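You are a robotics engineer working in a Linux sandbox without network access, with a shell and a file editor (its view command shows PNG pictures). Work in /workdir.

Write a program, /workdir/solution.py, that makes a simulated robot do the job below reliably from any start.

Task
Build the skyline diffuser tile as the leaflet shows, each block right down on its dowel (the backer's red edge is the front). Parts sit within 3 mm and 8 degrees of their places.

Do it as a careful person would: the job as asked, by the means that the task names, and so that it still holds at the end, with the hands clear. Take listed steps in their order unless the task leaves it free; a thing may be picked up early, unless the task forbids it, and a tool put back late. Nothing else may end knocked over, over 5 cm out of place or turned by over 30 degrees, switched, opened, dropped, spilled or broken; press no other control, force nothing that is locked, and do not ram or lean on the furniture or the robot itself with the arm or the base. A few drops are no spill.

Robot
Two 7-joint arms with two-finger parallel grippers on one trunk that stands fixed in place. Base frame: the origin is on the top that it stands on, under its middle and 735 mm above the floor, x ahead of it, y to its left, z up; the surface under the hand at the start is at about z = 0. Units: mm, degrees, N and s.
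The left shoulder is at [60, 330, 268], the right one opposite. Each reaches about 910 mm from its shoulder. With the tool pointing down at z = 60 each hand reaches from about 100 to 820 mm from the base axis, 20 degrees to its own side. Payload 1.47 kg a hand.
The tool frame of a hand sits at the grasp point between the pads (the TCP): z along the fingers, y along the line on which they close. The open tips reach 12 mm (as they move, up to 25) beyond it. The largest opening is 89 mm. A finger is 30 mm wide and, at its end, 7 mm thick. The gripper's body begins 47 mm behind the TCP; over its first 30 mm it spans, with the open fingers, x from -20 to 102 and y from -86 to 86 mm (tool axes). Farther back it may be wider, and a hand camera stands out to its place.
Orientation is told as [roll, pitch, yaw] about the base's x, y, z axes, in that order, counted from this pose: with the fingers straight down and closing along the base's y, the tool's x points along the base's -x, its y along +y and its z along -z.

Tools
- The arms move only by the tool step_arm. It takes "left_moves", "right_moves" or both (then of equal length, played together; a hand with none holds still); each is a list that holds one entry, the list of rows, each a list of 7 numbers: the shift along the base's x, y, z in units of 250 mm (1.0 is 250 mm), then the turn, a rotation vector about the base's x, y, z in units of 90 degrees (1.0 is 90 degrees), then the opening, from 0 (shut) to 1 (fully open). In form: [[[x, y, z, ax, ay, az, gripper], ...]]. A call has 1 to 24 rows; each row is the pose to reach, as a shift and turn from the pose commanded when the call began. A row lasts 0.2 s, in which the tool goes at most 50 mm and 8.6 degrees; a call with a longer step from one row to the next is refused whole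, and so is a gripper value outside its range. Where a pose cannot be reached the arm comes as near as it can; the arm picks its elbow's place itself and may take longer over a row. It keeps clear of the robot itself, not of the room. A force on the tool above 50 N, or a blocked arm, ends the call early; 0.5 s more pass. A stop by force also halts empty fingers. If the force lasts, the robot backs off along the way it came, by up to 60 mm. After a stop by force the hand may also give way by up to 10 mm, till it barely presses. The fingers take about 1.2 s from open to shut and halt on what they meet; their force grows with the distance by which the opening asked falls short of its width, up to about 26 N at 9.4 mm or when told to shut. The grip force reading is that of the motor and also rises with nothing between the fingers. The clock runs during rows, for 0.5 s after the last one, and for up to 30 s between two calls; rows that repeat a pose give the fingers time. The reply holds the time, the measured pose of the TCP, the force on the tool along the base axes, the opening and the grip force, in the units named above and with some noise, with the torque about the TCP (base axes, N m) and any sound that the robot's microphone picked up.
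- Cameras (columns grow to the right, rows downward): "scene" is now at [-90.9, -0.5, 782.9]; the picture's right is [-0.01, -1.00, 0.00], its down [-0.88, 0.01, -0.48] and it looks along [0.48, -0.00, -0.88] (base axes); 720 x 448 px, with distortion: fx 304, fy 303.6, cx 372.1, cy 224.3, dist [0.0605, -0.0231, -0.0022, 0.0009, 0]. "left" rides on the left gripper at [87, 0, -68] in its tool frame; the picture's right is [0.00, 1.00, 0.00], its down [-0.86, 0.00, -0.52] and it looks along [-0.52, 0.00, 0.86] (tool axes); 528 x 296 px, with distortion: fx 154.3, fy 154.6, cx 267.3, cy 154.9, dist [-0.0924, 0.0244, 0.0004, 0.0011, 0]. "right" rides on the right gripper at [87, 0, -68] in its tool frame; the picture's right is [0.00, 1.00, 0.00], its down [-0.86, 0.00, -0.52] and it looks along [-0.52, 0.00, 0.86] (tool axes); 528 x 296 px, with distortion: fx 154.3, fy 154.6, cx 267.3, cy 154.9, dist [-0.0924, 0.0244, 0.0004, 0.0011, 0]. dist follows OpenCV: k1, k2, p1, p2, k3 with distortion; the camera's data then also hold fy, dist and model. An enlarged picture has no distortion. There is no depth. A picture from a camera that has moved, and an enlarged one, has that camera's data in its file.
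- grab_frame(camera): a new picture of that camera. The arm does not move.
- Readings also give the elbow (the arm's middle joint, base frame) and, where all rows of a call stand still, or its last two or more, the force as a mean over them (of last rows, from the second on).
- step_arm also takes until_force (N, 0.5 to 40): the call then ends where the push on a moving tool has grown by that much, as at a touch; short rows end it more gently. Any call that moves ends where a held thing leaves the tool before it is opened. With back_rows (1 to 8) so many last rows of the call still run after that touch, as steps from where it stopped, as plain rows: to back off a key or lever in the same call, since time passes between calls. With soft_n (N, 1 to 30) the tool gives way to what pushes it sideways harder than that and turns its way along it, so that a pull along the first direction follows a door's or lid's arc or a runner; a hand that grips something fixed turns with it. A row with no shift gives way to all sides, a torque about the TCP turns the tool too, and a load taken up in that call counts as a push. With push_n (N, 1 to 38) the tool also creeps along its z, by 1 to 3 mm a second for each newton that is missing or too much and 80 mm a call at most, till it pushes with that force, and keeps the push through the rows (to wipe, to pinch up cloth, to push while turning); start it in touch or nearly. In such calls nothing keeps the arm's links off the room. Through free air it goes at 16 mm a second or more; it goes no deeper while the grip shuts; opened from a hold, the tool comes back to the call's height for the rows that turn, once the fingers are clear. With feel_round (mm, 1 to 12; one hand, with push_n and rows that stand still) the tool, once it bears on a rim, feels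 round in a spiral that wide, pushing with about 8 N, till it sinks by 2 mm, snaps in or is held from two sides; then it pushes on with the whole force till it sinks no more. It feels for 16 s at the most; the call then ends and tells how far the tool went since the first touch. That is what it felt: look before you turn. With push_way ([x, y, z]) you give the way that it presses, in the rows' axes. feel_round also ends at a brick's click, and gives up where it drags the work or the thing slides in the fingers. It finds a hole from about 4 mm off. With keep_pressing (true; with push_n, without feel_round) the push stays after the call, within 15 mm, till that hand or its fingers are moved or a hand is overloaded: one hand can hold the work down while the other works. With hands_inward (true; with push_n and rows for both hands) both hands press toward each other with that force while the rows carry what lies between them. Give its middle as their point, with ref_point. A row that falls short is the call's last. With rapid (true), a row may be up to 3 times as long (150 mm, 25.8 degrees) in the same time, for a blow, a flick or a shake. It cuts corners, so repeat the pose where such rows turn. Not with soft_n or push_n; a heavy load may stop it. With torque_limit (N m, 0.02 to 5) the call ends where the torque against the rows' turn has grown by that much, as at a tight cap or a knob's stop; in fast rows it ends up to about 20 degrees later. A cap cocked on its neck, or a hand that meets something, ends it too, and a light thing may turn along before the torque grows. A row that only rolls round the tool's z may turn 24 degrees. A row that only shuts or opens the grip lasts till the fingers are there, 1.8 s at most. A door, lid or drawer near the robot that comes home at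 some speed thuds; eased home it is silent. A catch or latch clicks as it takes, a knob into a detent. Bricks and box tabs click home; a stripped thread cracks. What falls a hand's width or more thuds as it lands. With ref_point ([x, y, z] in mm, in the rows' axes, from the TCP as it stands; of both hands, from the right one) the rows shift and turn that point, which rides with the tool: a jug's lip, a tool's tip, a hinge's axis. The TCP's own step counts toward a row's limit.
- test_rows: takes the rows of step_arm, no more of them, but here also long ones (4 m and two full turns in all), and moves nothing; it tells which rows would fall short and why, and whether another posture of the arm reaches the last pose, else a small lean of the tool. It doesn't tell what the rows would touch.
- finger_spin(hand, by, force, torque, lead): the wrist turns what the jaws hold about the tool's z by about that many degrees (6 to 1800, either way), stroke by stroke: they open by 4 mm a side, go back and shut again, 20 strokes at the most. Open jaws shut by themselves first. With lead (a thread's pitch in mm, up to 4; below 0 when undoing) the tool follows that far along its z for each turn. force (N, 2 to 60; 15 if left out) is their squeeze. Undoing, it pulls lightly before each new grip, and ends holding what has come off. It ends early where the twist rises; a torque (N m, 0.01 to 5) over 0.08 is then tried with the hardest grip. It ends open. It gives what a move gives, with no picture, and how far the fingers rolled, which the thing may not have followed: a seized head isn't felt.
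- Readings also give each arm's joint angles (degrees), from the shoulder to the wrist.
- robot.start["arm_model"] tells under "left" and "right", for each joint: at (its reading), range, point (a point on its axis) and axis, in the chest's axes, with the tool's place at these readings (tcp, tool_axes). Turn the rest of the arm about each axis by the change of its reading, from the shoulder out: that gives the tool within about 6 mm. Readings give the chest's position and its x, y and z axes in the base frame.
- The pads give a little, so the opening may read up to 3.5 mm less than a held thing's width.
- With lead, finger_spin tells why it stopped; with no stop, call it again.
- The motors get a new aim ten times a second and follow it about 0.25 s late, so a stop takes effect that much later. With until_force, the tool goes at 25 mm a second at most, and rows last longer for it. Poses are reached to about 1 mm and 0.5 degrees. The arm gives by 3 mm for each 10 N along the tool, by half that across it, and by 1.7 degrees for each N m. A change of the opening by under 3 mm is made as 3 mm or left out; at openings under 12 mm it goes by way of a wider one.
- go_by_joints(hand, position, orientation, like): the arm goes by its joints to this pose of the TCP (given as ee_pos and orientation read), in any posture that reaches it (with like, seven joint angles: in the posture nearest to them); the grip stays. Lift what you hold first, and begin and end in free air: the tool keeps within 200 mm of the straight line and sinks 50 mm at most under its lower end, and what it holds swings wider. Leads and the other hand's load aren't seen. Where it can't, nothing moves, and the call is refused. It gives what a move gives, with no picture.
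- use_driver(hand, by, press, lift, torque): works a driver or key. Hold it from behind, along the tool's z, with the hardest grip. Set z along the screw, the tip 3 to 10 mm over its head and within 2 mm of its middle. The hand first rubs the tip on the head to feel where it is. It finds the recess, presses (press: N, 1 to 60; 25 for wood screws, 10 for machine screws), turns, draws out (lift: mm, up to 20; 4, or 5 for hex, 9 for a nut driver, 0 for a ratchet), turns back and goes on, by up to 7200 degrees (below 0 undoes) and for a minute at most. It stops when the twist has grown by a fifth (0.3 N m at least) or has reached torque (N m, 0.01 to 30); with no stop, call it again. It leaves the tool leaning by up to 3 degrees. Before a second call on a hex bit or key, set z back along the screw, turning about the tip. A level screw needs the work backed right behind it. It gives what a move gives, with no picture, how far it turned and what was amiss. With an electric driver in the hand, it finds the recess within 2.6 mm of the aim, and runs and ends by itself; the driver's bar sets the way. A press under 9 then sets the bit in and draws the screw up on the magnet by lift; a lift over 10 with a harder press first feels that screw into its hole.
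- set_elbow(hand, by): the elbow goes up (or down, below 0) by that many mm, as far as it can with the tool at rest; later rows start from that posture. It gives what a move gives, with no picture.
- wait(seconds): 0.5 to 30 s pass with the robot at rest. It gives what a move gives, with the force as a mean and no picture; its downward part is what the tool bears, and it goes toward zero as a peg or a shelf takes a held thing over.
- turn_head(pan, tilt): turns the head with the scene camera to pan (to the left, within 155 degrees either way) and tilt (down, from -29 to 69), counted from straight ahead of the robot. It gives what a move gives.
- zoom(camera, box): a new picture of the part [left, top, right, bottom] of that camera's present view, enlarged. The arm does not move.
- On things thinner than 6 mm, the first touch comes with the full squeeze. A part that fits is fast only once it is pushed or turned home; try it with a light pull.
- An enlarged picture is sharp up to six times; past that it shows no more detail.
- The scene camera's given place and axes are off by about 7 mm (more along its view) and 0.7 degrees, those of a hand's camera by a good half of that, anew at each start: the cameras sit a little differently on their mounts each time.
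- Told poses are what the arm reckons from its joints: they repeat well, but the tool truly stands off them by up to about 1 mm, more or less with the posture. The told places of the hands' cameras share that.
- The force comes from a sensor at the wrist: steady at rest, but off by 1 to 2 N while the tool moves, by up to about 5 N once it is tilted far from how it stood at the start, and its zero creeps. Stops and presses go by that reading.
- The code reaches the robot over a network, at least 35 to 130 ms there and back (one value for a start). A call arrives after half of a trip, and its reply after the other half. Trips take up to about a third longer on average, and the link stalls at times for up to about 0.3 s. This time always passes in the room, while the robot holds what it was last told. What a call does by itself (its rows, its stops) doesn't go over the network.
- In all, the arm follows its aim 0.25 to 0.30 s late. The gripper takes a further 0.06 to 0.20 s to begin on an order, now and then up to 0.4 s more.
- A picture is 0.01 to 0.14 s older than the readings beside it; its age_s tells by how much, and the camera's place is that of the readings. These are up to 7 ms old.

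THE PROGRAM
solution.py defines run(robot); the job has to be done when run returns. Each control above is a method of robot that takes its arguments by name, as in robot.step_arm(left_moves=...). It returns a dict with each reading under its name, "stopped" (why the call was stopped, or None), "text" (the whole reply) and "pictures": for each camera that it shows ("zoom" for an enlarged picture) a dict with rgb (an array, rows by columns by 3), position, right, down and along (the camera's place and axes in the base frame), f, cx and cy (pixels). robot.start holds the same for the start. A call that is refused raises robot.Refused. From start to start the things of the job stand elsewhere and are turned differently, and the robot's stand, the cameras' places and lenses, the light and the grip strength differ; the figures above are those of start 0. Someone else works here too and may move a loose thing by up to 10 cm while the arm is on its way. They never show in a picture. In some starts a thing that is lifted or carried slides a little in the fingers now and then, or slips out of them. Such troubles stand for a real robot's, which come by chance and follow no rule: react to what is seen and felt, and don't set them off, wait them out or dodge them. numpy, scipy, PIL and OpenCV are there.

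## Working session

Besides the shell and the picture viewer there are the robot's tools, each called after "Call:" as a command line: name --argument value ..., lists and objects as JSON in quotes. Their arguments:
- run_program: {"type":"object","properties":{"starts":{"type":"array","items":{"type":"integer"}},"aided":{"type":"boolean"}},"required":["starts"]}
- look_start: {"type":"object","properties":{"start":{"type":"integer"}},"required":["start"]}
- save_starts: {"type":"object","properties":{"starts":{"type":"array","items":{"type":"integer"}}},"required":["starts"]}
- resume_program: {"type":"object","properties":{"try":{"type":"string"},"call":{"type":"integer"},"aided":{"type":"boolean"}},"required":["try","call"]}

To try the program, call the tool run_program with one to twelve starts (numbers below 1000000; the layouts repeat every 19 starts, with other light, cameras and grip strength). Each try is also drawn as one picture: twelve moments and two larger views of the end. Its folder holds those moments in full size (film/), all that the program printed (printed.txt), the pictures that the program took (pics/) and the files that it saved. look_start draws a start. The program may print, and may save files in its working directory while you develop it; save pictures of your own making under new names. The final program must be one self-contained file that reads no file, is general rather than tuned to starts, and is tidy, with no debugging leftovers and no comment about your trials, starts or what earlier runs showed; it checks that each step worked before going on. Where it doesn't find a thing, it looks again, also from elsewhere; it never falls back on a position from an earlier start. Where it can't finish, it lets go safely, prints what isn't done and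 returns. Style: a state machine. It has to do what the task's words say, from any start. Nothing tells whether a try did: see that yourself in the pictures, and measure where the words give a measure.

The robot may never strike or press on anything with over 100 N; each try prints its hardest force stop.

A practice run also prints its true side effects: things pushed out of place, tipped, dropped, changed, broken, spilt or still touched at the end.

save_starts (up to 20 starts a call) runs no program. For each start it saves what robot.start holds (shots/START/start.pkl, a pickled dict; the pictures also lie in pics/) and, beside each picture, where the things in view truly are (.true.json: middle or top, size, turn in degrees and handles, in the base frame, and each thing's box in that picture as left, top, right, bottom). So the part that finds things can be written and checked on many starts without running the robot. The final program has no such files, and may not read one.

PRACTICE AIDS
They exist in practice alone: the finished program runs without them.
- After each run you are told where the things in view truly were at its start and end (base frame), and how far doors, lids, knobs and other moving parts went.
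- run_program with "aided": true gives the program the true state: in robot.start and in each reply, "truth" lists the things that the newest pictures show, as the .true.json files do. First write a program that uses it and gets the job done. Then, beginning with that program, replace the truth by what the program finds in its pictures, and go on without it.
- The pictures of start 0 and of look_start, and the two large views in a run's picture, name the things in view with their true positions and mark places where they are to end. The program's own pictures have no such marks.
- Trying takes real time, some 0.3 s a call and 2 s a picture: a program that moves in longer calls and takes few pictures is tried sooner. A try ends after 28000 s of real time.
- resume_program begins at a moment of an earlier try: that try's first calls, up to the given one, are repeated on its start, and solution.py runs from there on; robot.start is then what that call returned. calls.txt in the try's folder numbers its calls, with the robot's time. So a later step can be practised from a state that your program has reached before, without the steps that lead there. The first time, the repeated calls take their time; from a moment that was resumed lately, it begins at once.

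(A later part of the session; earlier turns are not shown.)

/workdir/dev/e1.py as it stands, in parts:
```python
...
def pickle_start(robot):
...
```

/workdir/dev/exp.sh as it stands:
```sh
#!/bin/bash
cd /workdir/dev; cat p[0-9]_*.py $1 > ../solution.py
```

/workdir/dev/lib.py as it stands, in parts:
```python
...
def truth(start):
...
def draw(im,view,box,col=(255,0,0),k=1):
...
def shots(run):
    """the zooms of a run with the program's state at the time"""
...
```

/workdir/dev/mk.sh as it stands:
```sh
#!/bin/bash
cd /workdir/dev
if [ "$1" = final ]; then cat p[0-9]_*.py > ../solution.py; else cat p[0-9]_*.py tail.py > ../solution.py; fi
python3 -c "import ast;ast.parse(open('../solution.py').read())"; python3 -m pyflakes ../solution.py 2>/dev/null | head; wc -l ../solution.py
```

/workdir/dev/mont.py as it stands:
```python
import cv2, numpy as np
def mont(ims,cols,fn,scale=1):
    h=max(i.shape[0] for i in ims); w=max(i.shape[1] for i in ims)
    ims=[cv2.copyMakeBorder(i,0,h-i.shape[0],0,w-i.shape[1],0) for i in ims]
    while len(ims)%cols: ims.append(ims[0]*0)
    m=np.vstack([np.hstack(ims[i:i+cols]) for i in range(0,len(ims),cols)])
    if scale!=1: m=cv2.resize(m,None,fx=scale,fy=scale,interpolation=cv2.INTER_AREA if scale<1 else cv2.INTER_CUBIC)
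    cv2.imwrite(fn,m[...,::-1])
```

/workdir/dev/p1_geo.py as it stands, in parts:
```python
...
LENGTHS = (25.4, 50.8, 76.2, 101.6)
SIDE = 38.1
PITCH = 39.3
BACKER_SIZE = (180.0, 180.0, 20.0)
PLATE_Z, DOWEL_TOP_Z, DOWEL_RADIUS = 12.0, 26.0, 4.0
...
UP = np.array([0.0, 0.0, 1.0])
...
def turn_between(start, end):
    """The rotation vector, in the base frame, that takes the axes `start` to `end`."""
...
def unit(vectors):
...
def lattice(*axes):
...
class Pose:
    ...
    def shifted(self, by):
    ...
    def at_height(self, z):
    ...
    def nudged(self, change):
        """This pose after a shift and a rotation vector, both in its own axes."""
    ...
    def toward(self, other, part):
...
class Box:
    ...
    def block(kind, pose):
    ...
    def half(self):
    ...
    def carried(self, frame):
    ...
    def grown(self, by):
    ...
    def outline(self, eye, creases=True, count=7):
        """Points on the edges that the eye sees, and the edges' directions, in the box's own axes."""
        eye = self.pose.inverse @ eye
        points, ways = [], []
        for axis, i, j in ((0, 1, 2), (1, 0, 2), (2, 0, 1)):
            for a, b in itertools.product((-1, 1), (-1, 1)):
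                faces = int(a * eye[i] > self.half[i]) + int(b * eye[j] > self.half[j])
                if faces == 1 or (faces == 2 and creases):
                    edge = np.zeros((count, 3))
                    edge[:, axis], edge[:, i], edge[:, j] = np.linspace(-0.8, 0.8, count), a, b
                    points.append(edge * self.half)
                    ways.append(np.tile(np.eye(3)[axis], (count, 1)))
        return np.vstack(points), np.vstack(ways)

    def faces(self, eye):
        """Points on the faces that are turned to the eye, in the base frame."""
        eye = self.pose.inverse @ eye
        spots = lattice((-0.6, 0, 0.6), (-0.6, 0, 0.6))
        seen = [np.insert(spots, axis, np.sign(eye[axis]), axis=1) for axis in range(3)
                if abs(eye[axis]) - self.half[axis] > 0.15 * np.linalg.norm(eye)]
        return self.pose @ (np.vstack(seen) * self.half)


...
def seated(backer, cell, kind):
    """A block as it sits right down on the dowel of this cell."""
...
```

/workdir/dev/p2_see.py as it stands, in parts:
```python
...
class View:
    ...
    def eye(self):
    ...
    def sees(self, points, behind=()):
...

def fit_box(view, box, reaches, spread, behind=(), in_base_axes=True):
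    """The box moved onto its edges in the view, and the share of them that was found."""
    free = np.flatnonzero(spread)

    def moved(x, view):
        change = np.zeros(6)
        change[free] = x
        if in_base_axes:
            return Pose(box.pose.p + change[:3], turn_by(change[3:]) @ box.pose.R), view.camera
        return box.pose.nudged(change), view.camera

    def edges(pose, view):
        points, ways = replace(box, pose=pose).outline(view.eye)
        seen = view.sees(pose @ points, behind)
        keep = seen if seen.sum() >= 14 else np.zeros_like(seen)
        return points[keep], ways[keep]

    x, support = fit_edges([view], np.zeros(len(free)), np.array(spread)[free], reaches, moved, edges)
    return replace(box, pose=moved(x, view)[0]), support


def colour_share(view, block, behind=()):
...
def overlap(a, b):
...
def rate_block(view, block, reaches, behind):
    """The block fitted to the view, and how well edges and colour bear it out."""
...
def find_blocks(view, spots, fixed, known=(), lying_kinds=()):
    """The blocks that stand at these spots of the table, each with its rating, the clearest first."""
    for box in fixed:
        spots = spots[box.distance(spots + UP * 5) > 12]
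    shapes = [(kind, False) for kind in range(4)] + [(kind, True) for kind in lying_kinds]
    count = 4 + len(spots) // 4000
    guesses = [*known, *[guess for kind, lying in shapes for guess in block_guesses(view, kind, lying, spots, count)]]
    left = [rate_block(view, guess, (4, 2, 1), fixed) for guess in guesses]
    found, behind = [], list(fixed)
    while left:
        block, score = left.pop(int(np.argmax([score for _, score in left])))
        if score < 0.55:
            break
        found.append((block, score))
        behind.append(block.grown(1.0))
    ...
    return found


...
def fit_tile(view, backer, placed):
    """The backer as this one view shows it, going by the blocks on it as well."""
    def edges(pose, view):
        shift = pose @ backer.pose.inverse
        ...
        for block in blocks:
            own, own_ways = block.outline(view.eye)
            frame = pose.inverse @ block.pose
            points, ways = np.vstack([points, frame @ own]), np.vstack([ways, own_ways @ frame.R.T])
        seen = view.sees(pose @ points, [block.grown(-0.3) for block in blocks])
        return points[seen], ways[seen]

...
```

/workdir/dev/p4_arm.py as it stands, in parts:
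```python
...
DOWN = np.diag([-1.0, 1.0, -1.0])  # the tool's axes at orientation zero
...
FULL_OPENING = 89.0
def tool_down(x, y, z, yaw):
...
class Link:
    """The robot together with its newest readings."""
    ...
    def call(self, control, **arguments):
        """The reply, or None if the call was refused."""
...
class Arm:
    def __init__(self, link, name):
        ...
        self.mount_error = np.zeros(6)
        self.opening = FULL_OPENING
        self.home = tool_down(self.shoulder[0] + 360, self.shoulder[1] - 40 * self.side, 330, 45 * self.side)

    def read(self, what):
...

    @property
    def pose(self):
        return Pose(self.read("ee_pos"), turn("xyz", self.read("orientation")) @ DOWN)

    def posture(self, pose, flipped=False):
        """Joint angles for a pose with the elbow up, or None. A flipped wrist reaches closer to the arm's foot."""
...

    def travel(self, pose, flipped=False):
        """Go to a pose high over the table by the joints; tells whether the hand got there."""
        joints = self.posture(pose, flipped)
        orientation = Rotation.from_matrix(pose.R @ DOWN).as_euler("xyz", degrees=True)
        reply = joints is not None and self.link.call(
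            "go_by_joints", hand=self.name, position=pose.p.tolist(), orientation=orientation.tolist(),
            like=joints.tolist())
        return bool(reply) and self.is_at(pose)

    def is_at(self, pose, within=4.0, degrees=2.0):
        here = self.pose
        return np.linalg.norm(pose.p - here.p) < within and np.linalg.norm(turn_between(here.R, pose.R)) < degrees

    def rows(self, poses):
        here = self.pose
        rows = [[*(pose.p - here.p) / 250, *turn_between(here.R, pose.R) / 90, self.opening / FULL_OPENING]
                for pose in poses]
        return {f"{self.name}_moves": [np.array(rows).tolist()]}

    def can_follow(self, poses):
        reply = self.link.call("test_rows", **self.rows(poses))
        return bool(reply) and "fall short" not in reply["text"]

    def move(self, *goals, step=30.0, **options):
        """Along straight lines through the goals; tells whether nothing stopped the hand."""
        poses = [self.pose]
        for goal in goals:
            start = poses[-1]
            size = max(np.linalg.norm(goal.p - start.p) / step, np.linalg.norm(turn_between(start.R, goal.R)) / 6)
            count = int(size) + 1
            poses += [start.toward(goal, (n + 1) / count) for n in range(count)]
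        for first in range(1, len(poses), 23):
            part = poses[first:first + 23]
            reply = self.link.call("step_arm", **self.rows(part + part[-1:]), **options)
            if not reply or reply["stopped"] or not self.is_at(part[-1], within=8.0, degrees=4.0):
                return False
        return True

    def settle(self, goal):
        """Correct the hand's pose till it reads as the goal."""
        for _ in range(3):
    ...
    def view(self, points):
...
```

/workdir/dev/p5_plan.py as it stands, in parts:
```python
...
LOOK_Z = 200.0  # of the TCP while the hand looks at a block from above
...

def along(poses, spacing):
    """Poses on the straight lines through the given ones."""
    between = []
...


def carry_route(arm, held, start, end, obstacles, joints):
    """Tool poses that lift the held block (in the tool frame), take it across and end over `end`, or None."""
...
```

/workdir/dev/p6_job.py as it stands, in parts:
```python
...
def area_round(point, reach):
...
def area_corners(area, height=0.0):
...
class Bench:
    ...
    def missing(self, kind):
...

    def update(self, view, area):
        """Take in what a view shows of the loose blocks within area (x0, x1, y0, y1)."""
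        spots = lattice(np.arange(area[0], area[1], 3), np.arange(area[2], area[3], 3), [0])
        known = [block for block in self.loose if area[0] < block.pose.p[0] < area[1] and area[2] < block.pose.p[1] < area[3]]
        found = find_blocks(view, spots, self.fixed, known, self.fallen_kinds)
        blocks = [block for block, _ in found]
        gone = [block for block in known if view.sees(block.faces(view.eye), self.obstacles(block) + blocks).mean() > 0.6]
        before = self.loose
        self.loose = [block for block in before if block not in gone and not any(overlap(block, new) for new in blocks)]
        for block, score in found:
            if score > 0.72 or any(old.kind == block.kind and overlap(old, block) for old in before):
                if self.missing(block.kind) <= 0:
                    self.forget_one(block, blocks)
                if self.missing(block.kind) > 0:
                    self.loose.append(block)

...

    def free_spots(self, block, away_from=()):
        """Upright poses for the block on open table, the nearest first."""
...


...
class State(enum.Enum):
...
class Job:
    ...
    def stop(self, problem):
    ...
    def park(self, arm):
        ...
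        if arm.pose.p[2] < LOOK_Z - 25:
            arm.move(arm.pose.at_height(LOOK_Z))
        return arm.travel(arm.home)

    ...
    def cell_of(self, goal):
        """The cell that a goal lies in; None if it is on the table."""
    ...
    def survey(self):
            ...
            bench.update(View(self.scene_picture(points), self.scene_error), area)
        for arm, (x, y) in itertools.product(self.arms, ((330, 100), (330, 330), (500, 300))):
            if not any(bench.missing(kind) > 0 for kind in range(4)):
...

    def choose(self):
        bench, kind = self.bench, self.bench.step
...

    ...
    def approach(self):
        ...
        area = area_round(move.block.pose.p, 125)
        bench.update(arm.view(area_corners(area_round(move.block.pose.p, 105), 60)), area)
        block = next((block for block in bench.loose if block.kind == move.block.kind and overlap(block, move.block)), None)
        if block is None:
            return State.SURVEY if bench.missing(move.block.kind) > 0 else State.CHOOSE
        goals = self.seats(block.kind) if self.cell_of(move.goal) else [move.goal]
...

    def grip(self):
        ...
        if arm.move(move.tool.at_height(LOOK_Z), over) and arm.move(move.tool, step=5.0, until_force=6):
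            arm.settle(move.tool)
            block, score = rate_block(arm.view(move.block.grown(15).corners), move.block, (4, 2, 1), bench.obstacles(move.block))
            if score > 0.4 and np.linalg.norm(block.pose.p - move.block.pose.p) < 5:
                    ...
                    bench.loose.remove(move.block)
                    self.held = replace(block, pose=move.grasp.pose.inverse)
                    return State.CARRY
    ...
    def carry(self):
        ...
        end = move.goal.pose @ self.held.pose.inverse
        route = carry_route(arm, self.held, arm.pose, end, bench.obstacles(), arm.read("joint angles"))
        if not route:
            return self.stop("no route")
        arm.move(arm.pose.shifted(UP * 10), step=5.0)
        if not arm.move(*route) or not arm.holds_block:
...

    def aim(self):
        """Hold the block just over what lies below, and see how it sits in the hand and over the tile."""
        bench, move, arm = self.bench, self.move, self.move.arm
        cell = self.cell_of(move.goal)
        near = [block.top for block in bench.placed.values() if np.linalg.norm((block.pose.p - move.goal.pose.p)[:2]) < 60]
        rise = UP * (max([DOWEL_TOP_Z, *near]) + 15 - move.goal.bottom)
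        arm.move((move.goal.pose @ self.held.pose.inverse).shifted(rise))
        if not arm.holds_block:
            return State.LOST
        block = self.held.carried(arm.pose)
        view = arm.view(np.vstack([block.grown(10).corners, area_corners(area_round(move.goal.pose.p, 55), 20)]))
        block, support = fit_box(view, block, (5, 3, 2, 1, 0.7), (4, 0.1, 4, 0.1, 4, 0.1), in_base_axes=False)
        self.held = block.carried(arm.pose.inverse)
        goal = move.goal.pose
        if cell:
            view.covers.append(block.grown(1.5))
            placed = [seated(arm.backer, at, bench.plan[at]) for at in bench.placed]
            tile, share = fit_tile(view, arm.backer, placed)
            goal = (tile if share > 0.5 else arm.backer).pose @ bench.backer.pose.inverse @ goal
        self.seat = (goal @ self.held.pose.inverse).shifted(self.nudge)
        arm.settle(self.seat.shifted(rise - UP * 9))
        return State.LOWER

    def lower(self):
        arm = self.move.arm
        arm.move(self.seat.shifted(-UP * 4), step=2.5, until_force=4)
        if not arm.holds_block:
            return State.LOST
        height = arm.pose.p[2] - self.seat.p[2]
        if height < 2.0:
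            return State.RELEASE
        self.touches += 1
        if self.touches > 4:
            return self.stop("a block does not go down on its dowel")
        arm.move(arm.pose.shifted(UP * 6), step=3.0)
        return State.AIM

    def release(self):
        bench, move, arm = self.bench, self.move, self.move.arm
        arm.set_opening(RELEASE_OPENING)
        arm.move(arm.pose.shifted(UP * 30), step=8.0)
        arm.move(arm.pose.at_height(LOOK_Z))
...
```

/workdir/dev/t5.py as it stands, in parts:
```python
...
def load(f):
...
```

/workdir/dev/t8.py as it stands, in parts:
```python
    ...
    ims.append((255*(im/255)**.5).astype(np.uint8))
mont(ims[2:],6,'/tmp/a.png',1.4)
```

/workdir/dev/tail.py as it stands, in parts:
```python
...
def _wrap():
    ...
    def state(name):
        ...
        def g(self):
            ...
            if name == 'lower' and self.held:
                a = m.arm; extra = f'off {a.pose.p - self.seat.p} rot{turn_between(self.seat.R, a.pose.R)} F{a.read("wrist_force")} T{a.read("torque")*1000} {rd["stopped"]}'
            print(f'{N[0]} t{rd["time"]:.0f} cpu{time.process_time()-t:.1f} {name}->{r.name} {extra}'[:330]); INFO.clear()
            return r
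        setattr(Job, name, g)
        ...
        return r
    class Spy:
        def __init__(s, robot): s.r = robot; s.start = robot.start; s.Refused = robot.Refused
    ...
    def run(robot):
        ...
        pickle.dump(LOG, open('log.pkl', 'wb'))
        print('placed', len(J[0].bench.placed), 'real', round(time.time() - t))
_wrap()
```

```bash
cd /workdir/dev; python3 - <<'EOF'
s=open('p4_arm.py').read()
a=s.index('    def travel(self'); b=s.index('    @property\n    def holds_block')
s=s[:a]+'''    def travel(self, pose, flipped=False):
        """Go to a pose high over the table by the joints; tells whether the hand got there."""
        joints = self.posture(pose, flipped)
        orientation = Rotation.from_matrix(pose.R @ DOWN).as_euler("xyz", degrees=True)
        reply = joints is not None and self.link.call(
            "go_by_joints", hand=self.name, position=pose.p.tolist(), orientation=orientation.tolist(),
            like=joints.tolist())
        return bool(reply) and self.arrived(pose)

    def is_at(self, pose):
        here = self.pose
        return np.linalg.norm(pose.p - here.p) < 3 and np.linalg.norm(turn_between(here.R, pose.R)) < 1.5

    def arrived(self, pose):
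        self.commanded = pose if self.is_at(pose) else self.pose
        return self.commanded is pose

    def rows(self, poses):
        start = self.commanded
        rows = [[*(pose.p - start.p) / 250, *turn_between(start.R, pose.R) / 90, self.opening / FULL_OPENING]
                for pose in poses]
        return {f"{self.name}_moves": [np.array(rows).tolist()]}

    def can_follow(self, poses):
        reply = self.link.call("test_rows", **self.rows(poses))
        return bool(reply) and "fall short" not in reply["text"]

    def move(self, *goals, step=30.0, **options):
        """Along straight lines through the goals; tells whether nothing stopped the hand."""
        poses = [self.commanded]
        for goal in goals:
            start = poses[-1]
            size = max(np.linalg.norm(goal.p - start.p) / step, np.linalg.norm(turn_between(start.R, goal.R)) / 6)
            count = int(size) + 1
            poses += [start.toward(goal, (n + 1) / count) for n in range(count)]
        for first in range(1, len(poses), 23):
            part = poses[first:first + 23]
            reply = self.link.call("step_arm", **self.rows(part + part[-1:]), **options)
            if not reply:
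                return False
            if reply["stopped"]:
                self.arrived(part[-1].at_height(self.pose.p[2]))
                return False
            if not self.arrived(part[-1]):
                return False
        return True

    def rise(self, by, step=30.0):
        return self.move(self.commanded.shifted(UP * by), step=step)

    def set_opening(self, opening):
        self.opening = opening
        self.move(self.commanded)

'''+s[b:]
s=s.replace("""        self.opening = FULL_OPENING
""","""        self.commanded, self.opening = self.pose, FULL_OPENING
""")
open('p4_arm.py','w').write(s)
EOF
cat > e2.py <<'EOF'

np.set_printoptions(suppress=True, precision=1, linewidth=200)
def run(robot):
    s=pickle_start(robot); link=Link(s); a=Arm(link,'left'); a.opening=0
    c=np.array([351.8,-50.5])
    def rep(tag):
        r=link.readings; print(tag,'t%.1f'%r['time'],a.pose.p-[*c,48.4],a.read('orientation'),'F',a.read('wrist_force'),'T',a.read('torque')*1000,(r['stopped'] or '')[:60], r['text'].splitlines()[-1][:150] if 'head pan' not in r['text'].splitlines()[-1] else '')
    for off in ([0,0],[1.2,0],[0,1.2],[-1.2,0]):
      for mode in ('uf12','push','soft'):
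        a.move(tool_down(*(c+off),68,83.4)); 
        a.move(tool_down(*(c+off),44,83.4),step=2.5,until_force=4); rep(f'{off} touch')
        if a.pose.p[2]>51:
            if mode=='uf12': a.move(tool_down(*(c+off),44,83.4),step=1.5,until_force=12)
            else:
                link.call('step_arm',**a.rows([a.commanded]*10),push_n=10,push_way=[0,0,-1],**(dict(soft_n=1.5) if mode=='soft' else {})); a.commanded=a.pose
            rep('   '+mode)
        a.rise(20,step=5)
        a.commanded=a.pose
    print(link.readings['text'][-300:])
EOF
sed -n '/^class S/,$p' e1.py >> e2.py; ./exp.sh e2.py
```

```text
(no output)
```

Call:
resume_program --try "008_start7" --call 97

```text
start 7: the program ran to its end; ended at 230 s after 42 calls; force stops 0; side effects: tile brown4 is still touched; picture: runs/010_start7/film.png
truly, at the start (base frame, mm): three-inch tile block middle [418.0, 256.0, 38.0], turned -103.0 degrees; one-inch tile block middle [250.0, 202.0, 13.0], turned -97.0 degrees; four-inch tile block middle [574.0, 205.0, 51.0], turned -91.0 degrees; two-inch tile block middle [202.0, 284.0, 25.0], turned -51.0 degrees; four-inch tile block middle [412.0, -238.0, 51.0], turned -100.0 degrees; two-inch tile block middle [193.0, -223.0, 25.0], turned -70.0 degrees; three-inch tile block middle [299.0, -237.0, 38.0], turned -72.0 degrees; one-inch tile block middle [192.0, -16.0, 13.0], turned -143.0 degrees; one-inch tile block middle [366.0, 164.0, 13.0], turned -116.0 degrees; three-inch tile block middle [370.0, 343.0, 38.0], turned -120.0 degrees; two-inch tile block middle [430.0, 187.0, 25.0], turned -105.0 degrees; four-inch tile block middle [563.0, 295.0, 51.0], turned -107.0 degrees; two-inch tile block middle [405.0, -138.0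, 25.0], turned -102.0 degrees; four-inch tile block middle [397.0, -306.0, 51.0], turned -69.0 degrees; one-inch tile block middle [221.0, -133.0, 13.0], turned -82.0 degrees; three-inch tile block middle [236.0, -301.0, 38.0], turned -86.0 degrees
truly, at the end (base frame, mm): three-inch tile block middle [418.0, 256.0, 38.0], turned -103.0 degrees; one-inch tile block middle [250.0, 202.0, 13.0], turned -97.0 degrees; four-inch tile block middle [574.0, 205.0, 51.0], turned -91.0 degrees; two-inch tile block middle [202.0, 284.0, 25.0], turned -51.0 degrees; four-inch tile block middle [412.0, -238.0, 51.0], turned -100.0 degrees; two-inch tile block middle [193.0, -223.0, 25.0], turned -70.0 degrees; three-inch tile block middle [299.0, -237.0, 38.0], turned -72.0 degrees; one-inch tile block middle [278.0, -2.0, 25.0], turned 173.0 degrees; one-inch tile block middle [326.0, 70.0, 25.0], turned -97.0 degrees; three-inch tile block middle [370.0, 343.0, 38.0], turned -120.0 degrees; two-inch tile block middle [430.0, 187.0, 25.0], turned -105.0 degrees; four-inch tile block middle [563.0, 295.0, 51.0], turned -107.0 degrees; two-inch tile block middle [405.0, -138.0, 25.0], turned -102.0 degrees; four-inch tile block middle [397.0, -306.0, 51.0], turned -69.0 degrees; one-inch tile block middle [351.0, -50.0, 45.0], turned -97.0 degrees; three-inch tile block middle [236.0, -301.0, 38.0], turned -86.0 degrees
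uch as was asked; the commanded pose now lies on the row's line, as far along as th
   soft t190.3 [ 1.  -0.1 -0.7] [ 0.   0.1 83.3] F [-0.8  0.8 10.3] T [230.  10.  10.]  
[0, 1.2] touch t196.1 [-0.3  1.6 -0.5] [-0.2 -0.1 83.3] F [-0.3  0.   0.9] T [-30. -60.  10.] stopped in row 10 (left hand): the force on the tool changed stopped in row 10 (left hand): the force on the tool changed by as much as was asked; the commanded pose now lies on the row's line, as far along as t
[0, 1.2] touch t201.9 [ 0.2  0.7 -0.8] [ 0.3  0.  83.8] F [-0.6  0.3  0.9] T [-20. -50.   0.] stopped in row 11 (left hand): the force on the tool changed stopped in row 11 (left hand): the force on the tool changed by as much as was asked; the commanded pose now lies on the row's line, as far along as t
[0, 1.2] touch t207.4 [ 0.2  0.9 -0.6] [-0.2 -0.1 83.3] F [-0.2 -0.1  0.6] T [-10. -30.  10.] stopped in row 10 (left hand): the force on the tool changed stopped in row 10 (left hand): the force on the tool changed by as much as was asked; the commanded pose now lies on the row's line, as far along as t
[-1.2, 0] touch t212.2 [-0.4  0.7 10.2] [ 0.3  0.  83.2] F [-0.5 -0.1  0.1] T [ 20. -60.  10.] stopped in row 6 (left hand): the force on the tool changed  stopped in row 6 (left hand): the force on the tool changed by as much as was asked; the commanded pose now lies on the row's line, as far along as th
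   uf12 t215.1 [-0.5  0.3 -0.6] [ 0.1  0.  83.2] F [-2.   2.2  5.7] T [ -80. -110.  -20.]  
[-1.2, 0] touch t220.0 [-0.8  0.1 10.5] [-0.2 -0.1 83.7] F [-0.2  0.2  0.2] T [ 10. -30. -10.] stopped in row 6 (left hand): the force on the tool changed  stopped in row 6 (left hand): the force on the tool changed by as much as was asked; the commanded pose now lies on the row's line, as far along as th
   push t222.6 [-0.4  0.  -0.9] [-0.1 -0.1 83.8] F [-1.5  4.3  8.7] T [-140.  160.   80.]  
[-1.2, 0] touch t228.3 [-0.5  0.2 -0.6] [ 0.2  0.3 83.5] F [-0.8  0.3  0.7] T [   0. -100.   20.] stopped in row 10 (left hand): the force on the tool changed stopped in row 10 (left hand): the force on the tool changed by as much as was asked; the commanded pose now lies on the row's line, as far along as t
rce: 0.2
right_joint angles: [7.3, -22.6, -0.8, 122.4, -0.3, 80.3, -128.5]
right_elbow: [-3.2, -338.9, 558.8]
left joints allow a turn about the tool's z of: [140.0, -260.0]
chest position: [0.3, -0.1, 268.2]
chest axes: [[1.0, 0.0, 0.0], [0.0, 1.0, 0.0], [0.0, 0.0, 1.0]]
head pan, tilt: [2.6, 58.2]
```

```bash
cd /workdir; cat runs/010_start7/printed.txt | cut -c1-250
```

```text
[0, 0] touch t155.8 [ 0.4  0.  -0.3] [ 0.2  0.  83.2] F [-0.2  0.1  0.7] T [ 20. -50.   0.] stopped in row 11 (left hand): the force on the tool changed stopped in row 11 (left hand): the force on the tool changed by as much as was asked; the command
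[0, 0] touch t160.3 [ 0.7 -0.2 10.9] [ 0.3  0.  83.2] F [-0.3 -0.1  0. ] T [ 30. -40.   0.] stopped in row 6 (left hand): the force on the tool changed  stopped in row 6 (left hand): the force on the tool changed by as much as was asked; the commande
   push t163.0 [ 0.4 -0.2 -0.4] [ 0.1  0.  83.2] F [-3.4  4.4  9.8] T [-130.   50.    0.]  
[0, 0] touch t168.8 [-0.1  0.  -0.5] [-0.2 -0.1 83.7] F [-0.8  0.4  1.1] T [-30. -50. -10.] stopped in row 11 (left hand): the force on the tool changed stopped in row 11 (left hand): the force on the tool changed by as much as was asked; the command
[1.2, 0] touch t173.7 [ 0.9 -0.3 11.1] [ 0.3  0.  83.2] F [-0.9  0.1  0.4] T [ 20. -40.   0.] stopped in row 6 (left hand): the force on the tool changed  stopped in row 6 (left hand): the force on the tool changed by as much as was asked; the comman
   uf12 t175.4 [ 0.9 -0.4 11.2] [ 0.3  0.  83.2] F [-1.   0.3  0.9] T [ 10. -50.   0.] stopped in row 5 (left hand): the force on the tool changed  stopped in row 5 (left hand): the force on the tool changed by as much as was asked; the commanded pos
[1.2, 0] touch t180.0 [ 0.9 -0.6 11.5] [-0.2 -0.1 83.7] F [-0.8  0.2  0.3] T [ 20. -40.  10.] stopped in row 6 (left hand): the force on the tool changed  stopped in row 6 (left hand): the force on the tool changed by as much as was asked; the comman
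   push t182.7 [ 1.  -0.6 11.4] [-0.1 -0.2 83.7] F [-3.6  3.9  8.8] T [160.  60.  10.]  
[1.2, 0] touch t187.4 [ 1.  -0.2 10.7] [ 0.2  0.  83.2] F [-0.5  0.2  0.2] T [-10. -40.   0.] stopped in row 6 (left hand): the force on the tool changed  stopped in row 6 (left hand): the force on the tool changed by as much as was asked; the comman
   soft t190.3 [ 1.  -0.1 -0.7] [ 0.   0.1 83.3] F [-0.8  0.8 10.3] T [230.  10.  10.]  
[0, 1.2] touch t196.1 [-0.3  1.6 -0.5] [-0.2 -0.1 83.3] F [-0.3  0.   0.9] T [-30. -60.  10.] stopped in row 10 (left hand): the force on the tool changed stopped in row 10 (left hand): the force on the tool changed by as much as was asked; the comma
[0, 1.2] touch t201.9 [ 0.2  0.7 -0.8] [ 0.3  0.  83.8] F [-0.6  0.3  0.9] T [-20. -50.   0.] stopped in row 11 (left hand): the force on the tool changed stopped in row 11 (left hand): the force on the tool changed by as much as was asked; the comma
[0, 1.2] touch t207.4 [ 0.2  0.9 -0.6] [-0.2 -0.1 83.3] F [-0.2 -0.1  0.6] T [-10. -30.  10.] stopped in row 10 (left hand): the force on the tool changed stopped in row 10 (left hand): the force on the tool changed by as much as was asked; the comma
[-1.2, 0] touch t212.2 [-0.4  0.7 10.2] [ 0.3  0.  83.2] F [-0.5 -0.1  0.1] T [ 20. -60.  10.] stopped in row 6 (left hand): the force on the tool changed  stopped in row 6 (left hand): the force on the tool changed by as much as was asked; the comma
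   uf12 t215.1 [-0.5  0.3 -0.6] [ 0.1  0.  83.2] F [-2.   2.2  5.7] T [ -80. -110.  -20.]  
[-1.2, 0] touch t220.0 [-0.8  0.1 10.5] [-0.2 -0.1 83.7] F [-0.2  0.2  0.2] T [ 10. -30. -10.] stopped in row 6 (left hand): the force on the tool changed  stopped in row 6 (left hand): the force on the tool changed by as much as was asked; the comma
   push t222.6 [-0.4  0.  -0.9] [-0.1 -0.1 83.8] F [-1.5  4.3  8.7] T [-140.  160.   80.]  
[-1.2, 0] touch t228.3 [-0.5  0.2 -0.6] [ 0.2  0.3 83.5] F [-0.8  0.3  0.7] T [   0. -100.   20.] stopped in row 10 (left hand): the force on the tool changed stopped in row 10 (left hand): the force on the tool changed by as much as was asked; the c
rce: 0.2
right_joint angles: [7.3, -22.6, -0.8, 122.4, -0.3, 80.3, -128.5]
right_elbow: [-3.2, -338.9, 558.8]
left joints allow a turn about the tool's z of: [140.0, -260.0]
chest position: [0.3, -0.1, 268.2]
chest axes: [[1.0, 0.0, 0.0], [0.0, 1.0, 0.0], [0.0, 0.0, 1.0]]
head pan, tilt: [2.6, 58.2]
```

```bash
cd /workdir/dev; python3 - <<'EOF'
s=open('p1_geo.py').read()
s=s.replace("SIDE = 38.1\n","SIDE, EDGE_RADIUS = 38.1, 0.8\n")
a=s.index("        points, ways = [], []\n        for axis, i, j"); b=s.index("    def faces(self")
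s=s[:a]+'''        radius = EDGE_RADIUS if self.kind >= 0 else 0.0
        points, ways = [], []
        for axis, i, j in ((0, 1, 2), (1, 0, 2), (2, 0, 1)):
            for signs in lattice((-1, 1), (-1, 1)):
                corner = signs * self.half[[i, j]]
                sight = signs * (eye[[i, j]] - corner)
                faces = (sight > 0).sum()
                if faces == 1 or (faces == 2 and creases):
                    outward = unit(np.abs(sight[::-1]) if faces == 1 else np.ones(2))
                    edge = np.zeros((count, 3))
                    edge[:, axis] = np.linspace(-0.8, 0.8, count) * self.half[axis]
                    edge[:, [i, j]] = corner - radius * signs * (1 - outward)
                    points.append(edge)
                    ways.append(np.tile(np.eye(3)[axis], (count, 1)))
        return np.vstack(points), np.vstack(ways)

'''+s[b:]
s=s.replace("for signs in lattice((-1, 1), (-1, 1)):","for signs in np.array([(-1, -1), (-1, 1), (1, -1), (1, 1)]):")
open('p1_geo.py','w').write(s)
s=open('p2_see.py').read()
s=s.replace("def fit_box(view, box, reaches, spread, behind=(), in_base_axes=True):","def fit_box(view, box, reaches, spread, behind=(), in_base_axes=True, creases=True):")
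s=s.replace("replace(box, pose=pose).outline(view.eye)","replace(box, pose=pose).outline(view.eye, creases)")
s=s.replace("[block.grown(-0.3) for block in blocks]","[block.grown(-0.7) for block in blocks]")
s=s.replace("own, own_ways = block.outline(view.eye)","own, own_ways = block.outline(view.eye, creases=False)")
open('p2_see.py','w').write(s)
EOF
cat > t9.py <<'EOF'
from lib import *
import sys
ims=[]; run=sys.argv[1]; T=truth(int(run.split('start')[1]))
for s in shots(run):
    if s.state!='survey': continue
    v=s.view(); im=s.pic['rgb'].copy()
    fixed=[s.backer,replace(s.leaflet, pose=s.leaflet.pose.nudged([45, 0, 0, 0, 0, 0])).grown((50, 5, 5))]
    o=[]
    for t in T:
        if v.sees(t.pose.p):
            b,sc=rate_block(v,t,(4,2,1),fixed+[x.grown(1) for x in T if x is not t]); o.append(f'{t.kind}{t.pose.p[:2].round()}{sc:.2f}/{colour_share(v,b):.1f}' if sc<.75 else '')
    print(s.call,s.cam,' '.join(x for x in o if x))
    draw(im,v,fixed[1],(0,0,255))
    ims.append(im)
mont(ims[:6],2,'/tmp/a.png')
EOF
python3 t9.py 008_start7
```

```text
27 scene 
28 scene 
30 left 
32 left 
34 left 1[430. 187.]0.64/0.5
37 right 
39 right 
41 right 
```

View /tmp/a.png

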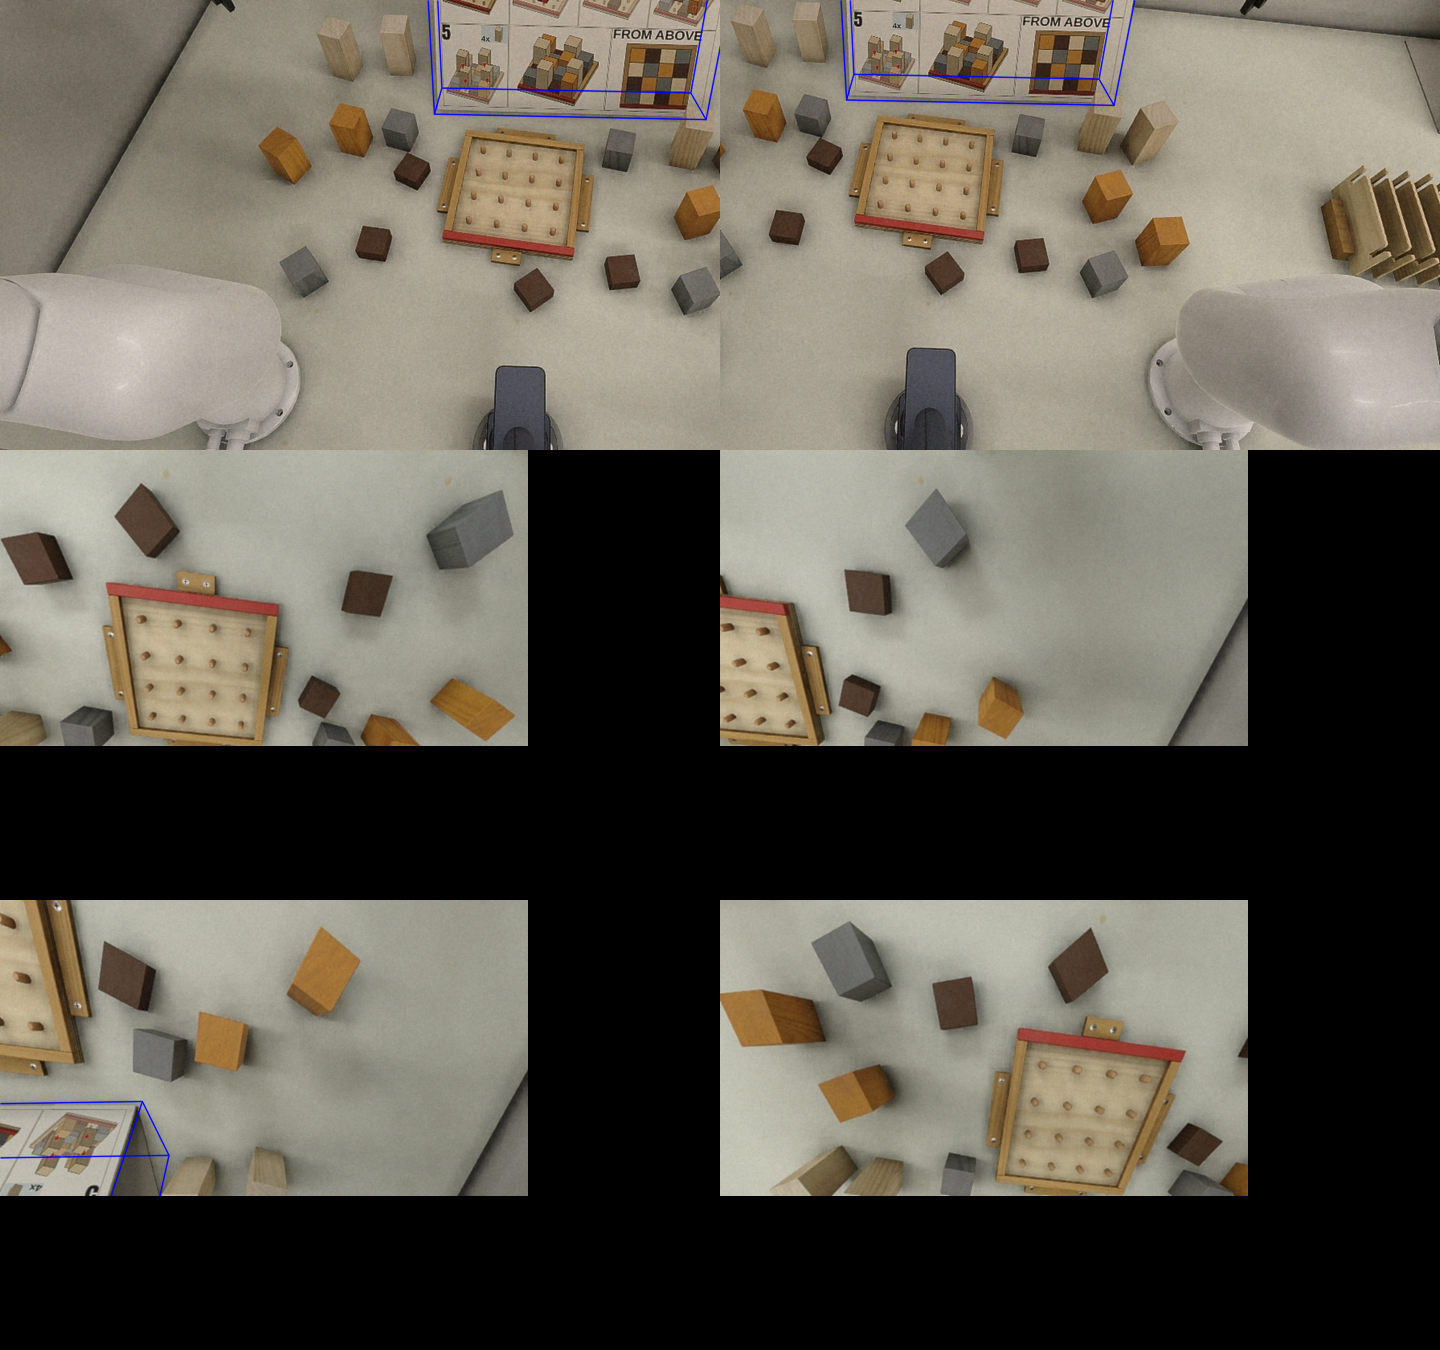

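```bash
cd /workdir/dev; python3 - <<'EOF'
s=open('p2_see.py').read()
s=s.replace("count = 4 + len(spots) // 4000","count = 8 + len(spots) // 1500")
s+='''

def fit_held(view, block):
    """A held block, which can shift along the pads; and the share of its edges that was found."""
    return fit_box(view, block, (4, 2, 1, 0.7), (3, 0.1, 0.15, 0.1, 0.15, 0.1), in_base_axes=False, creases=False)
'''
open('p2_see.py','w').write(s)
s=open('p6_job.py').read()
a=s.index("    def update(self, view, area):"); b=s.index("    def free_spots(")
s=s[:a]+'''    def update(self, view, area):
        """Take in what a view shows of the loose blocks within area (x0, x1, y0, y1); returns those it shows."""
        spots = lattice(np.arange(area[0], area[1], 3), np.arange(area[2], area[3], 3), [0])
        known = [block for block in self.loose
                 if area[0] < block.pose.p[0] < area[1] and area[2] < block.pose.p[1] < area[3]]
        found = [block for block, score in find_blocks(view, spots, self.fixed, known, self.fallen_kinds)
                 if score > 0.72 or any(old.kind == block.kind and overlap(old, block) for old in known)]
        unseen = [old for old in self.loose if not any(overlap(old, block) for block in found)]
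        gone = [old for old in unseen if old in known and colour_share(view, old) < 0.5
                and view.sees(old.faces(view.eye), self.fixed + found).mean() > 0.8]
        self.loose = found + [old for old in unseen if old not in gone]
        return found

'''+s[b:]
a=s.index("        for arm, (x, y) in itertools.product(self.arms, ((330, 100)"); b=s.index("    def choose(")
s=s[:a]+'''        for arm, (x, y) in itertools.product(self.arms, ((260, 120), (330, 370), (500, 280))):
            if bench.step is None or bench.missing(bench.step) <= 0:
                break
            self.park(self.arms[arm is self.arms[0]])
            if arm.travel(tool_down(x, arm.side * y, 280, 0)):
                area = area_round(arm.pose.p - [30, 0, 0], 170)
                bench.update(arm.view(area_corners(area, 60)), area)
        return State.CHOOSE

'''+s[b:]
s=s.replace('''        bench.update(arm.view(area_corners(area_round(move.block.pose.p, 105), 60)), area)
        block = next((block for block in bench.loose if block.kind == move.block.kind and overlap(block, move.block)), None)
        if block is None:
''','''        found = bench.update(arm.view(area_corners(area_round(move.block.pose.p, 105), 60)), area)
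        block = next((block for block in found if block.kind == move.block.kind and overlap(block, move.block)), None)
        if block is None:
            self.failed.append((arm, move.flipped, move.tool))
''')
s=s.replace("            arm.settle(move.tool)\n","")
s=s.replace("self.held = replace(block, pose=move.grasp.pose.inverse)","self.held = block.carried(arm.pose.inverse)\n                    self.held = squared(self.held)")
s=s.replace("arm.move(arm.pose.at_height(LOOK_Z))","arm.move(arm.commanded.at_height(LOOK_Z))")
s=s.replace("carry_route(arm, self.held, arm.pose, end","carry_route(arm, self.held, arm.commanded, end")
s=s.replace("arm.move(arm.pose.shifted(UP * 10), step=5.0)","arm.rise(10, step=5.0)")
s=s.replace("arm.move(arm.pose.shifted(UP * 30), step=8.0)","arm.rise(30, step=8.0)")
a=s.index("    def aim(self):"); b=s.index("    def release(")
s=s[:a]+'''    def aim(self):
        """Hold the block just over what lies below, and see how it sits in the hand and over the tile."""
        bench, move, arm = self.bench, self.move, self.move.arm
        near = [block.top for block in bench.placed.values() if np.linalg.norm((block.pose.p - move.goal.pose.p)[:2]) < 60]
        rise = UP * (max([DOWEL_TOP_Z, *near]) + 10 - move.goal.bottom)
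        arm.move((move.goal.pose @ self.held.pose.inverse).shifted(rise))
        if not arm.holds_block:
            return State.LOST
        block = self.held.carried(arm.pose)
        view = arm.view(np.vstack([block.grown(10).corners, area_corners(area_round(move.goal.pose.p, 55), 20)]))
        block, support = fit_held(view, block)
        self.held = block.carried(arm.pose.inverse)
        goal = move.goal.pose
        if self.cell_of(move.goal):
            view.covers.append(block.grown(1.5))
            placed = [seated(arm.backer, at, bench.plan[at]) for at in bench.placed]
            tile, share = fit_tile(view, arm.backer, placed)
            goal = (tile if share > 0.5 else arm.backer).pose @ bench.backer.pose.inverse @ goal
        tool = goal @ self.held.pose.inverse
        if np.linalg.norm(turn_between(arm.pose.R, tool.R)) > 0.6:
            arm.move(tool.shifted(rise))
        foot = [0, 0, 10 - self.held.half[2]]
        self.seat = Pose(goal @ foot - arm.pose.R @ (self.held.pose @ foot), arm.commanded.R)
        arm.move(self.seat.shifted(rise - UP * 4))
        return State.LOWER

    def lower(self):
        """Lower the block till it is right down; where it catches, let it give way or move it off the catch."""
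        arm = self.move.arm
        for _ in range(8):
            free = arm.move(arm.commanded.at_height(self.seat.p[2] - 5), step=2.5, until_force=4)
            if not arm.holds_block or free:
                break
            caught = arm.pose.p[2] - self.seat.p[2]
            if caught < 3:
                return State.RELEASE
            arm.press(9)
            height = arm.pose.p[2] - self.seat.p[2]
            if height < 2 and arm.holds_block:
                return State.RELEASE
            if height > caught - 3:
                away = -unit(arm.contact_offset(self.held.carried(arm.pose).bottom))
                arm.rise(5, step=2.5)
                arm.move(arm.commanded.shifted(0.9 * away))
        if not arm.holds_block:
            return State.LOST
        self.touches += 1
        if self.touches > 3:
            return self.stop("a block does not go down on its dowel")
        arm.rise(10, step=2.5)
        return State.AIM

'''+s[b:]
open('p6_job.py','w').write(s)
s=open('p4_arm.py').read()
s=s.replace('''    def set_opening(self''','''    def press(self, force):
        """Push down for a moment, giving way to the sides."""
        before = self.read("wrist_force"), self.read("torque")
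        self.link.call("step_arm", **self.rows([self.commanded] * 8), push_n=force, push_way=[0, 0, -1], soft_n=1.5)
        self.load = self.read("wrist_force") - before[0], 1000 * (self.read("torque") - before[1])
        self.commanded = self.pose

    def contact_offset(self, z):
        """Where, seen from under the TCP, the last push met something at this height."""
        force, torque = self.load
        torque = torque - np.cross(UP * (z - self.pose.p[2]), force)
        return np.array([-torque[1], torque[0], 0]) / max(force[2], 1.0)

    def set_opening(self''')
open('p4_arm.py','w').write(s)
s=open('p5_plan.py').read()
s=s.replace('''def along(poses''','''def squared(held):
    """A block in the tool frame once the closing pads have centred it and turned it flat against them."""
    R = held.pose.R
    flat = Rotation.align_vectors([[0, 1, 0]], [R[:, 1]])[0].as_matrix() @ R
    return replace(held, pose=Pose(held.pose.p * [1, 0, 1], flat))


def along(poses''')
open('p5_plan.py','w').write(s)
s=open('tail.py').read()
s=s.replace("def fit_box(view, box, reaches, spread, behind=(), in_base_axes=True):\n        r = fb(view, box, reaches, spread, behind, in_base_axes)","def fit_box(view, box, reaches, spread, behind=(), in_base_axes=True, creases=True):\n        r = fb(view, box, reaches, spread, behind, in_base_axes, creases)")
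s=s.replace("""F{a.read("wrist_force")} T{a.read("torque")*1000} {rd["stopped"]}'""","""{INFO}'""")
s=s.replace("    class Spy:","""    pr = Arm.press
    def press(a, f):
        j = J[0]; z = a.pose.p - j.seat.p; pr(a, f); INFO.append(f'{z}>{a.pose.p - j.seat.p} F{a.load[0]} c{a.contact_offset(j.held.carried(a.pose).bottom)[:2]}')
    Arm.press = press
    class Spy:""")
s=s.replace("""            print(f'{N[0]} t""","""            if name not in ('carry', 'release', 'grip') or r.name not in ('AIM', 'CHOOSE', 'CARRY'): print(f'{N[0]} t""").replace("[:330]); INFO.clear()","[:600])\n            INFO.clear()")
s=s.replace("        print('placed'","        print('.\\n' * 700 + 'placed'")
open('tail.py','w').write(s)
EOF
./mk.sh
```

```text
1368 ../solution.py
```

Call:
run_program --starts '[7]' --aided true

```text
start 7: the program ran to its end; ended at 270 s after 157 calls; force stops 0; side effects: none; picture: runs/011_start7/film.png
truly, at the start (base frame, mm): three-inch tile block middle [418.0, 256.0, 38.0], turned -103.0 degrees; one-inch tile block middle [250.0, 202.0, 13.0], turned -97.0 degrees; four-inch tile block middle [574.0, 205.0, 51.0], turned -91.0 degrees; two-inch tile block middle [202.0, 284.0, 25.0], turned -51.0 degrees; four-inch tile block middle [412.0, -238.0, 51.0], turned -100.0 degrees; two-inch tile block middle [193.0, -223.0, 25.0], turned -70.0 degrees; three-inch tile block middle [299.0, -237.0, 38.0], turned -72.0 degrees; one-inch tile block middle [192.0, -16.0, 13.0], turned -143.0 degrees; one-inch tile block middle [366.0, 164.0, 13.0], turned -116.0 degrees; three-inch tile block middle [370.0, 343.0, 38.0], turned -120.0 degrees; two-inch tile block middle [430.0, 187.0, 25.0], turned -105.0 degrees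; four-inch tile block middle [563.0, 295.0, 51.0], turned -107.0 degrees; two-inch tile block middle [405.0, -138.0, 25.0], turned -102.0 degrees; four-inch tile block middle [397.0, -306.0, 51.0], turned -69.0 degrees; one-inch tile block middle [221.0, -133.0, 13.0], turned -82.0 degrees; three-inch tile block middle [236.0, -301.0, 38.0], turned -86.0 degrees
truly, at the end (base frame, mm): three-inch tile block middle [418.0, 256.0, 38.0], turned -103.0 degrees; one-inch tile block middle [400.0, 23.0, 25.0], turned -96.0 degrees; four-inch tile block middle [574.0, 205.0, 51.0], turned -91.0 degrees; two-inch tile block middle [288.0, 74.0, 37.0], turned -7.0 degrees; four-inch tile block middle [412.0, -238.0, 51.0], turned -100.0 degrees; two-inch tile block middle [318.0, -8.0, 37.0], turned -96.0 degrees; three-inch tile block middle [299.0, -237.0, 38.0], turned -72.0 degrees; one-inch tile block middle [279.0, -3.0, 25.0], turned 173.0 degrees; one-inch tile block middle [326.0, 70.0, 25.0], turned -96.0 degrees; three-inch tile block middle [370.0, 343.0, 38.0], turned -120.0 degrees; two-inch tile block middle [361.0, 27.0, 37.0], turned -97.0 degrees; four-inch tile block middle [563.0, 295.0, 51.0], turned -107.0 degrees; two-inch tile block middle [405.0, -138.0, 25.0], turned -102.0 degrees; four-inch tile block middle [397.0, -306.0, 51.0], turned -69.0 degrees; one-inch tile block middle [352.0, -51.0, 25.0], turned -97.0 degrees; three-inch tile block middle [236.0, -301.0, 38.0], turned -86.0 degrees
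5.4] up1.0 tilt15 g3.0 c4.6 -> (3, 0) miss[0, 1, 1, 3]
   STOP step_arm stopped in row 3 (left hand): the arm was blocked (forearm on something outside); the commanded pose is now the measured one
124 t213 cpu0.0 grip->APPROACH 
126 t215 cpu0.4 approach->GRIP left k1 [201.2 284.3  25.4] up1.0 tilt15 g5.4 c7.0 -> (3, 0) miss[0, 1, 1, 3]
136 t230 cpu0.1 aim->LOWER held [0.3 0.  0.2] [-0.  -0.1  0. ] ['s0.96', 'tile[ 1.2 -1.6] 0.39 s0.89']
137 t234 cpu0.0 lower->RELEASE off [0.4 0.3 0.2] rot[-0.1  0.  -0.1] []
140 t239 cpu0.6 choose->APPROACH left k1 [ 192.6 -222.9   25.4] up1.0 tilt0 g0.0 c9.0 -> (2, 2)
142 t242 cpu0.5 approach->GRIP left k1 [ 193.1 -222.6   25.4] up1.0 tilt0 g0.0 c9.0 -> (2, 2) miss[0, 1, 0, 3]
152 t258 cpu0.1 aim->LOWER held [ 0.3  0.1 -0. ] [-0.  -0.1 -0. ] ['s1.00', 'tile[ 0.7 -0.3] -0.09 s0.91']
154 t265 cpu0.0 lower->RELEASE off [ 0.4 -0.2  0.4] rot[ 0.  -0.   0.2] []
157 t270 cpu0.0 choose->GIVE_UP left k1 [ 193.1 -222.6   25.4] up1.0 tilt0 g0.0 c9.0 -> (2, 2)
Not finished: no more grey two-inch blocks were found
157 t270 cpu0.0 give_up->DONE 
.
.
.
.
.
.
.
.
.
.
.
.
.
.
.
.
.
.
.
.
.
.
.
.
.
.
.
.
.
.
.
.
.
.
.
.
.
.
.
.
.
.
.
.
.
.
.
.
.
.
.
.
.
.
.
.
.
.
.
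.
.
.
.
.
.
.
.
.
.
.
.
.
.
.
.
.
.
.
.
.
.
.
.
.
.
.
.
.
.
.
.
.
.
.
.
.
.
.
.
.
.
.
.
.
.
.
.
.
.
.
.
.
.
.
.
.
.
.
.
.
.
.
.
.
.
.
.
.
.
.
.
.
.
.
.
.
.
.
.
.
.
.
.
.
.
.
.
.
.
.
.
.
.
.
.
.
.
.
.
.
.
.
.
.
.
.
.
.
.
.
.
.
.
.
.
.
.
.
.
.
.
.
.
.
.
.
.
.
.
.
.
.
.
.
.
.
.
.
.
.
.
.
.
.
.
.
.
.
.
.
.
.
.
.
.
.
.
.
.
.
.
.
.
.
.
.
.
.
.
.
.
.
.
.
.
.
.
.
.
.
.
.
.
.
.
.
.
.
.
.
.
.
.
.
.
.
.
.
.
.
.
.
.
.
.
.
.
.
.
.
.
.
.
.
.
.
.
.
.
.
.
.
.
.
.
.
.
.
.
.
.
.
.
.
.
.
.
.
.
.
.
.
.
.
.
.
.
.
.
.
.
.
.
.
.
.
.
.
.
.
.
.
.
.
.
.
.
.
.
.
.
.
.
.
.
.
.
.
.
.
.
.
.
.
.
.
.
.
.
.
.
.
.
.
.
.
.
.
.
.
.
.
.
.
.
.
.
.
.
.
.
.
.
.
.
.
.
.
.
.
.
.
.
.
.
.
.
.
.
.
.
.
.
.
.
.
.
.
.
.
.
.
.
.
.
.
.
.
.
.
.
.
.
.
.
.
.
.
.
.
.
.
.
.
.
.
.
.
.
.
.
.
.
.
.
.
.
.
.
.
.
.
.
.
.
.
.
.
.
.
.
.
.
.
.
.
.
.
.
.
.
.
.
.
.
.
.
.
.
.
.
.
.
.
.
.
.
.
.
.
.
.
.
.
.
.
.
.
.
.
.
.
.
.
.
.
.
.
.
.
.
.
.
.
.
.
.
.
.
.
.
.
.
.
.
.
.
.
.
.
.
.
.
.
.
.
.
.
.
.
.
.
.
.
.
.
.
.
.
.
.
.
.
.
.
.
.
.
.
.
.
.
.
.
.
.
.
.
.
.
.
.
.
.
.
.
.
.
.
.
.
.
.
.
.
.
.
.
.
.
.
.
.
.
.
.
.
.
.
.
.
.
.
.
.
.
.
.
.
.
.
.
.
.
.
.
.
.
.
.
.
.
.
.
.
.
.
.
.
.
.
.
.
.
.
.
.
.
.
.
.
.
.
.
.
.
.
.
.
.
.
.
.
.
.
.
.
.
.
.
.
.
.
.
.
.
.
.
.
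.
.
.
.
.
.
.
.
.
.
.
.
.
.
.
.
.
.
.
.
.
.
.
.
.
.
.
.
.
.
.
.
.
.
.
.
.
.
.
.
.
placed 7 real 214
```

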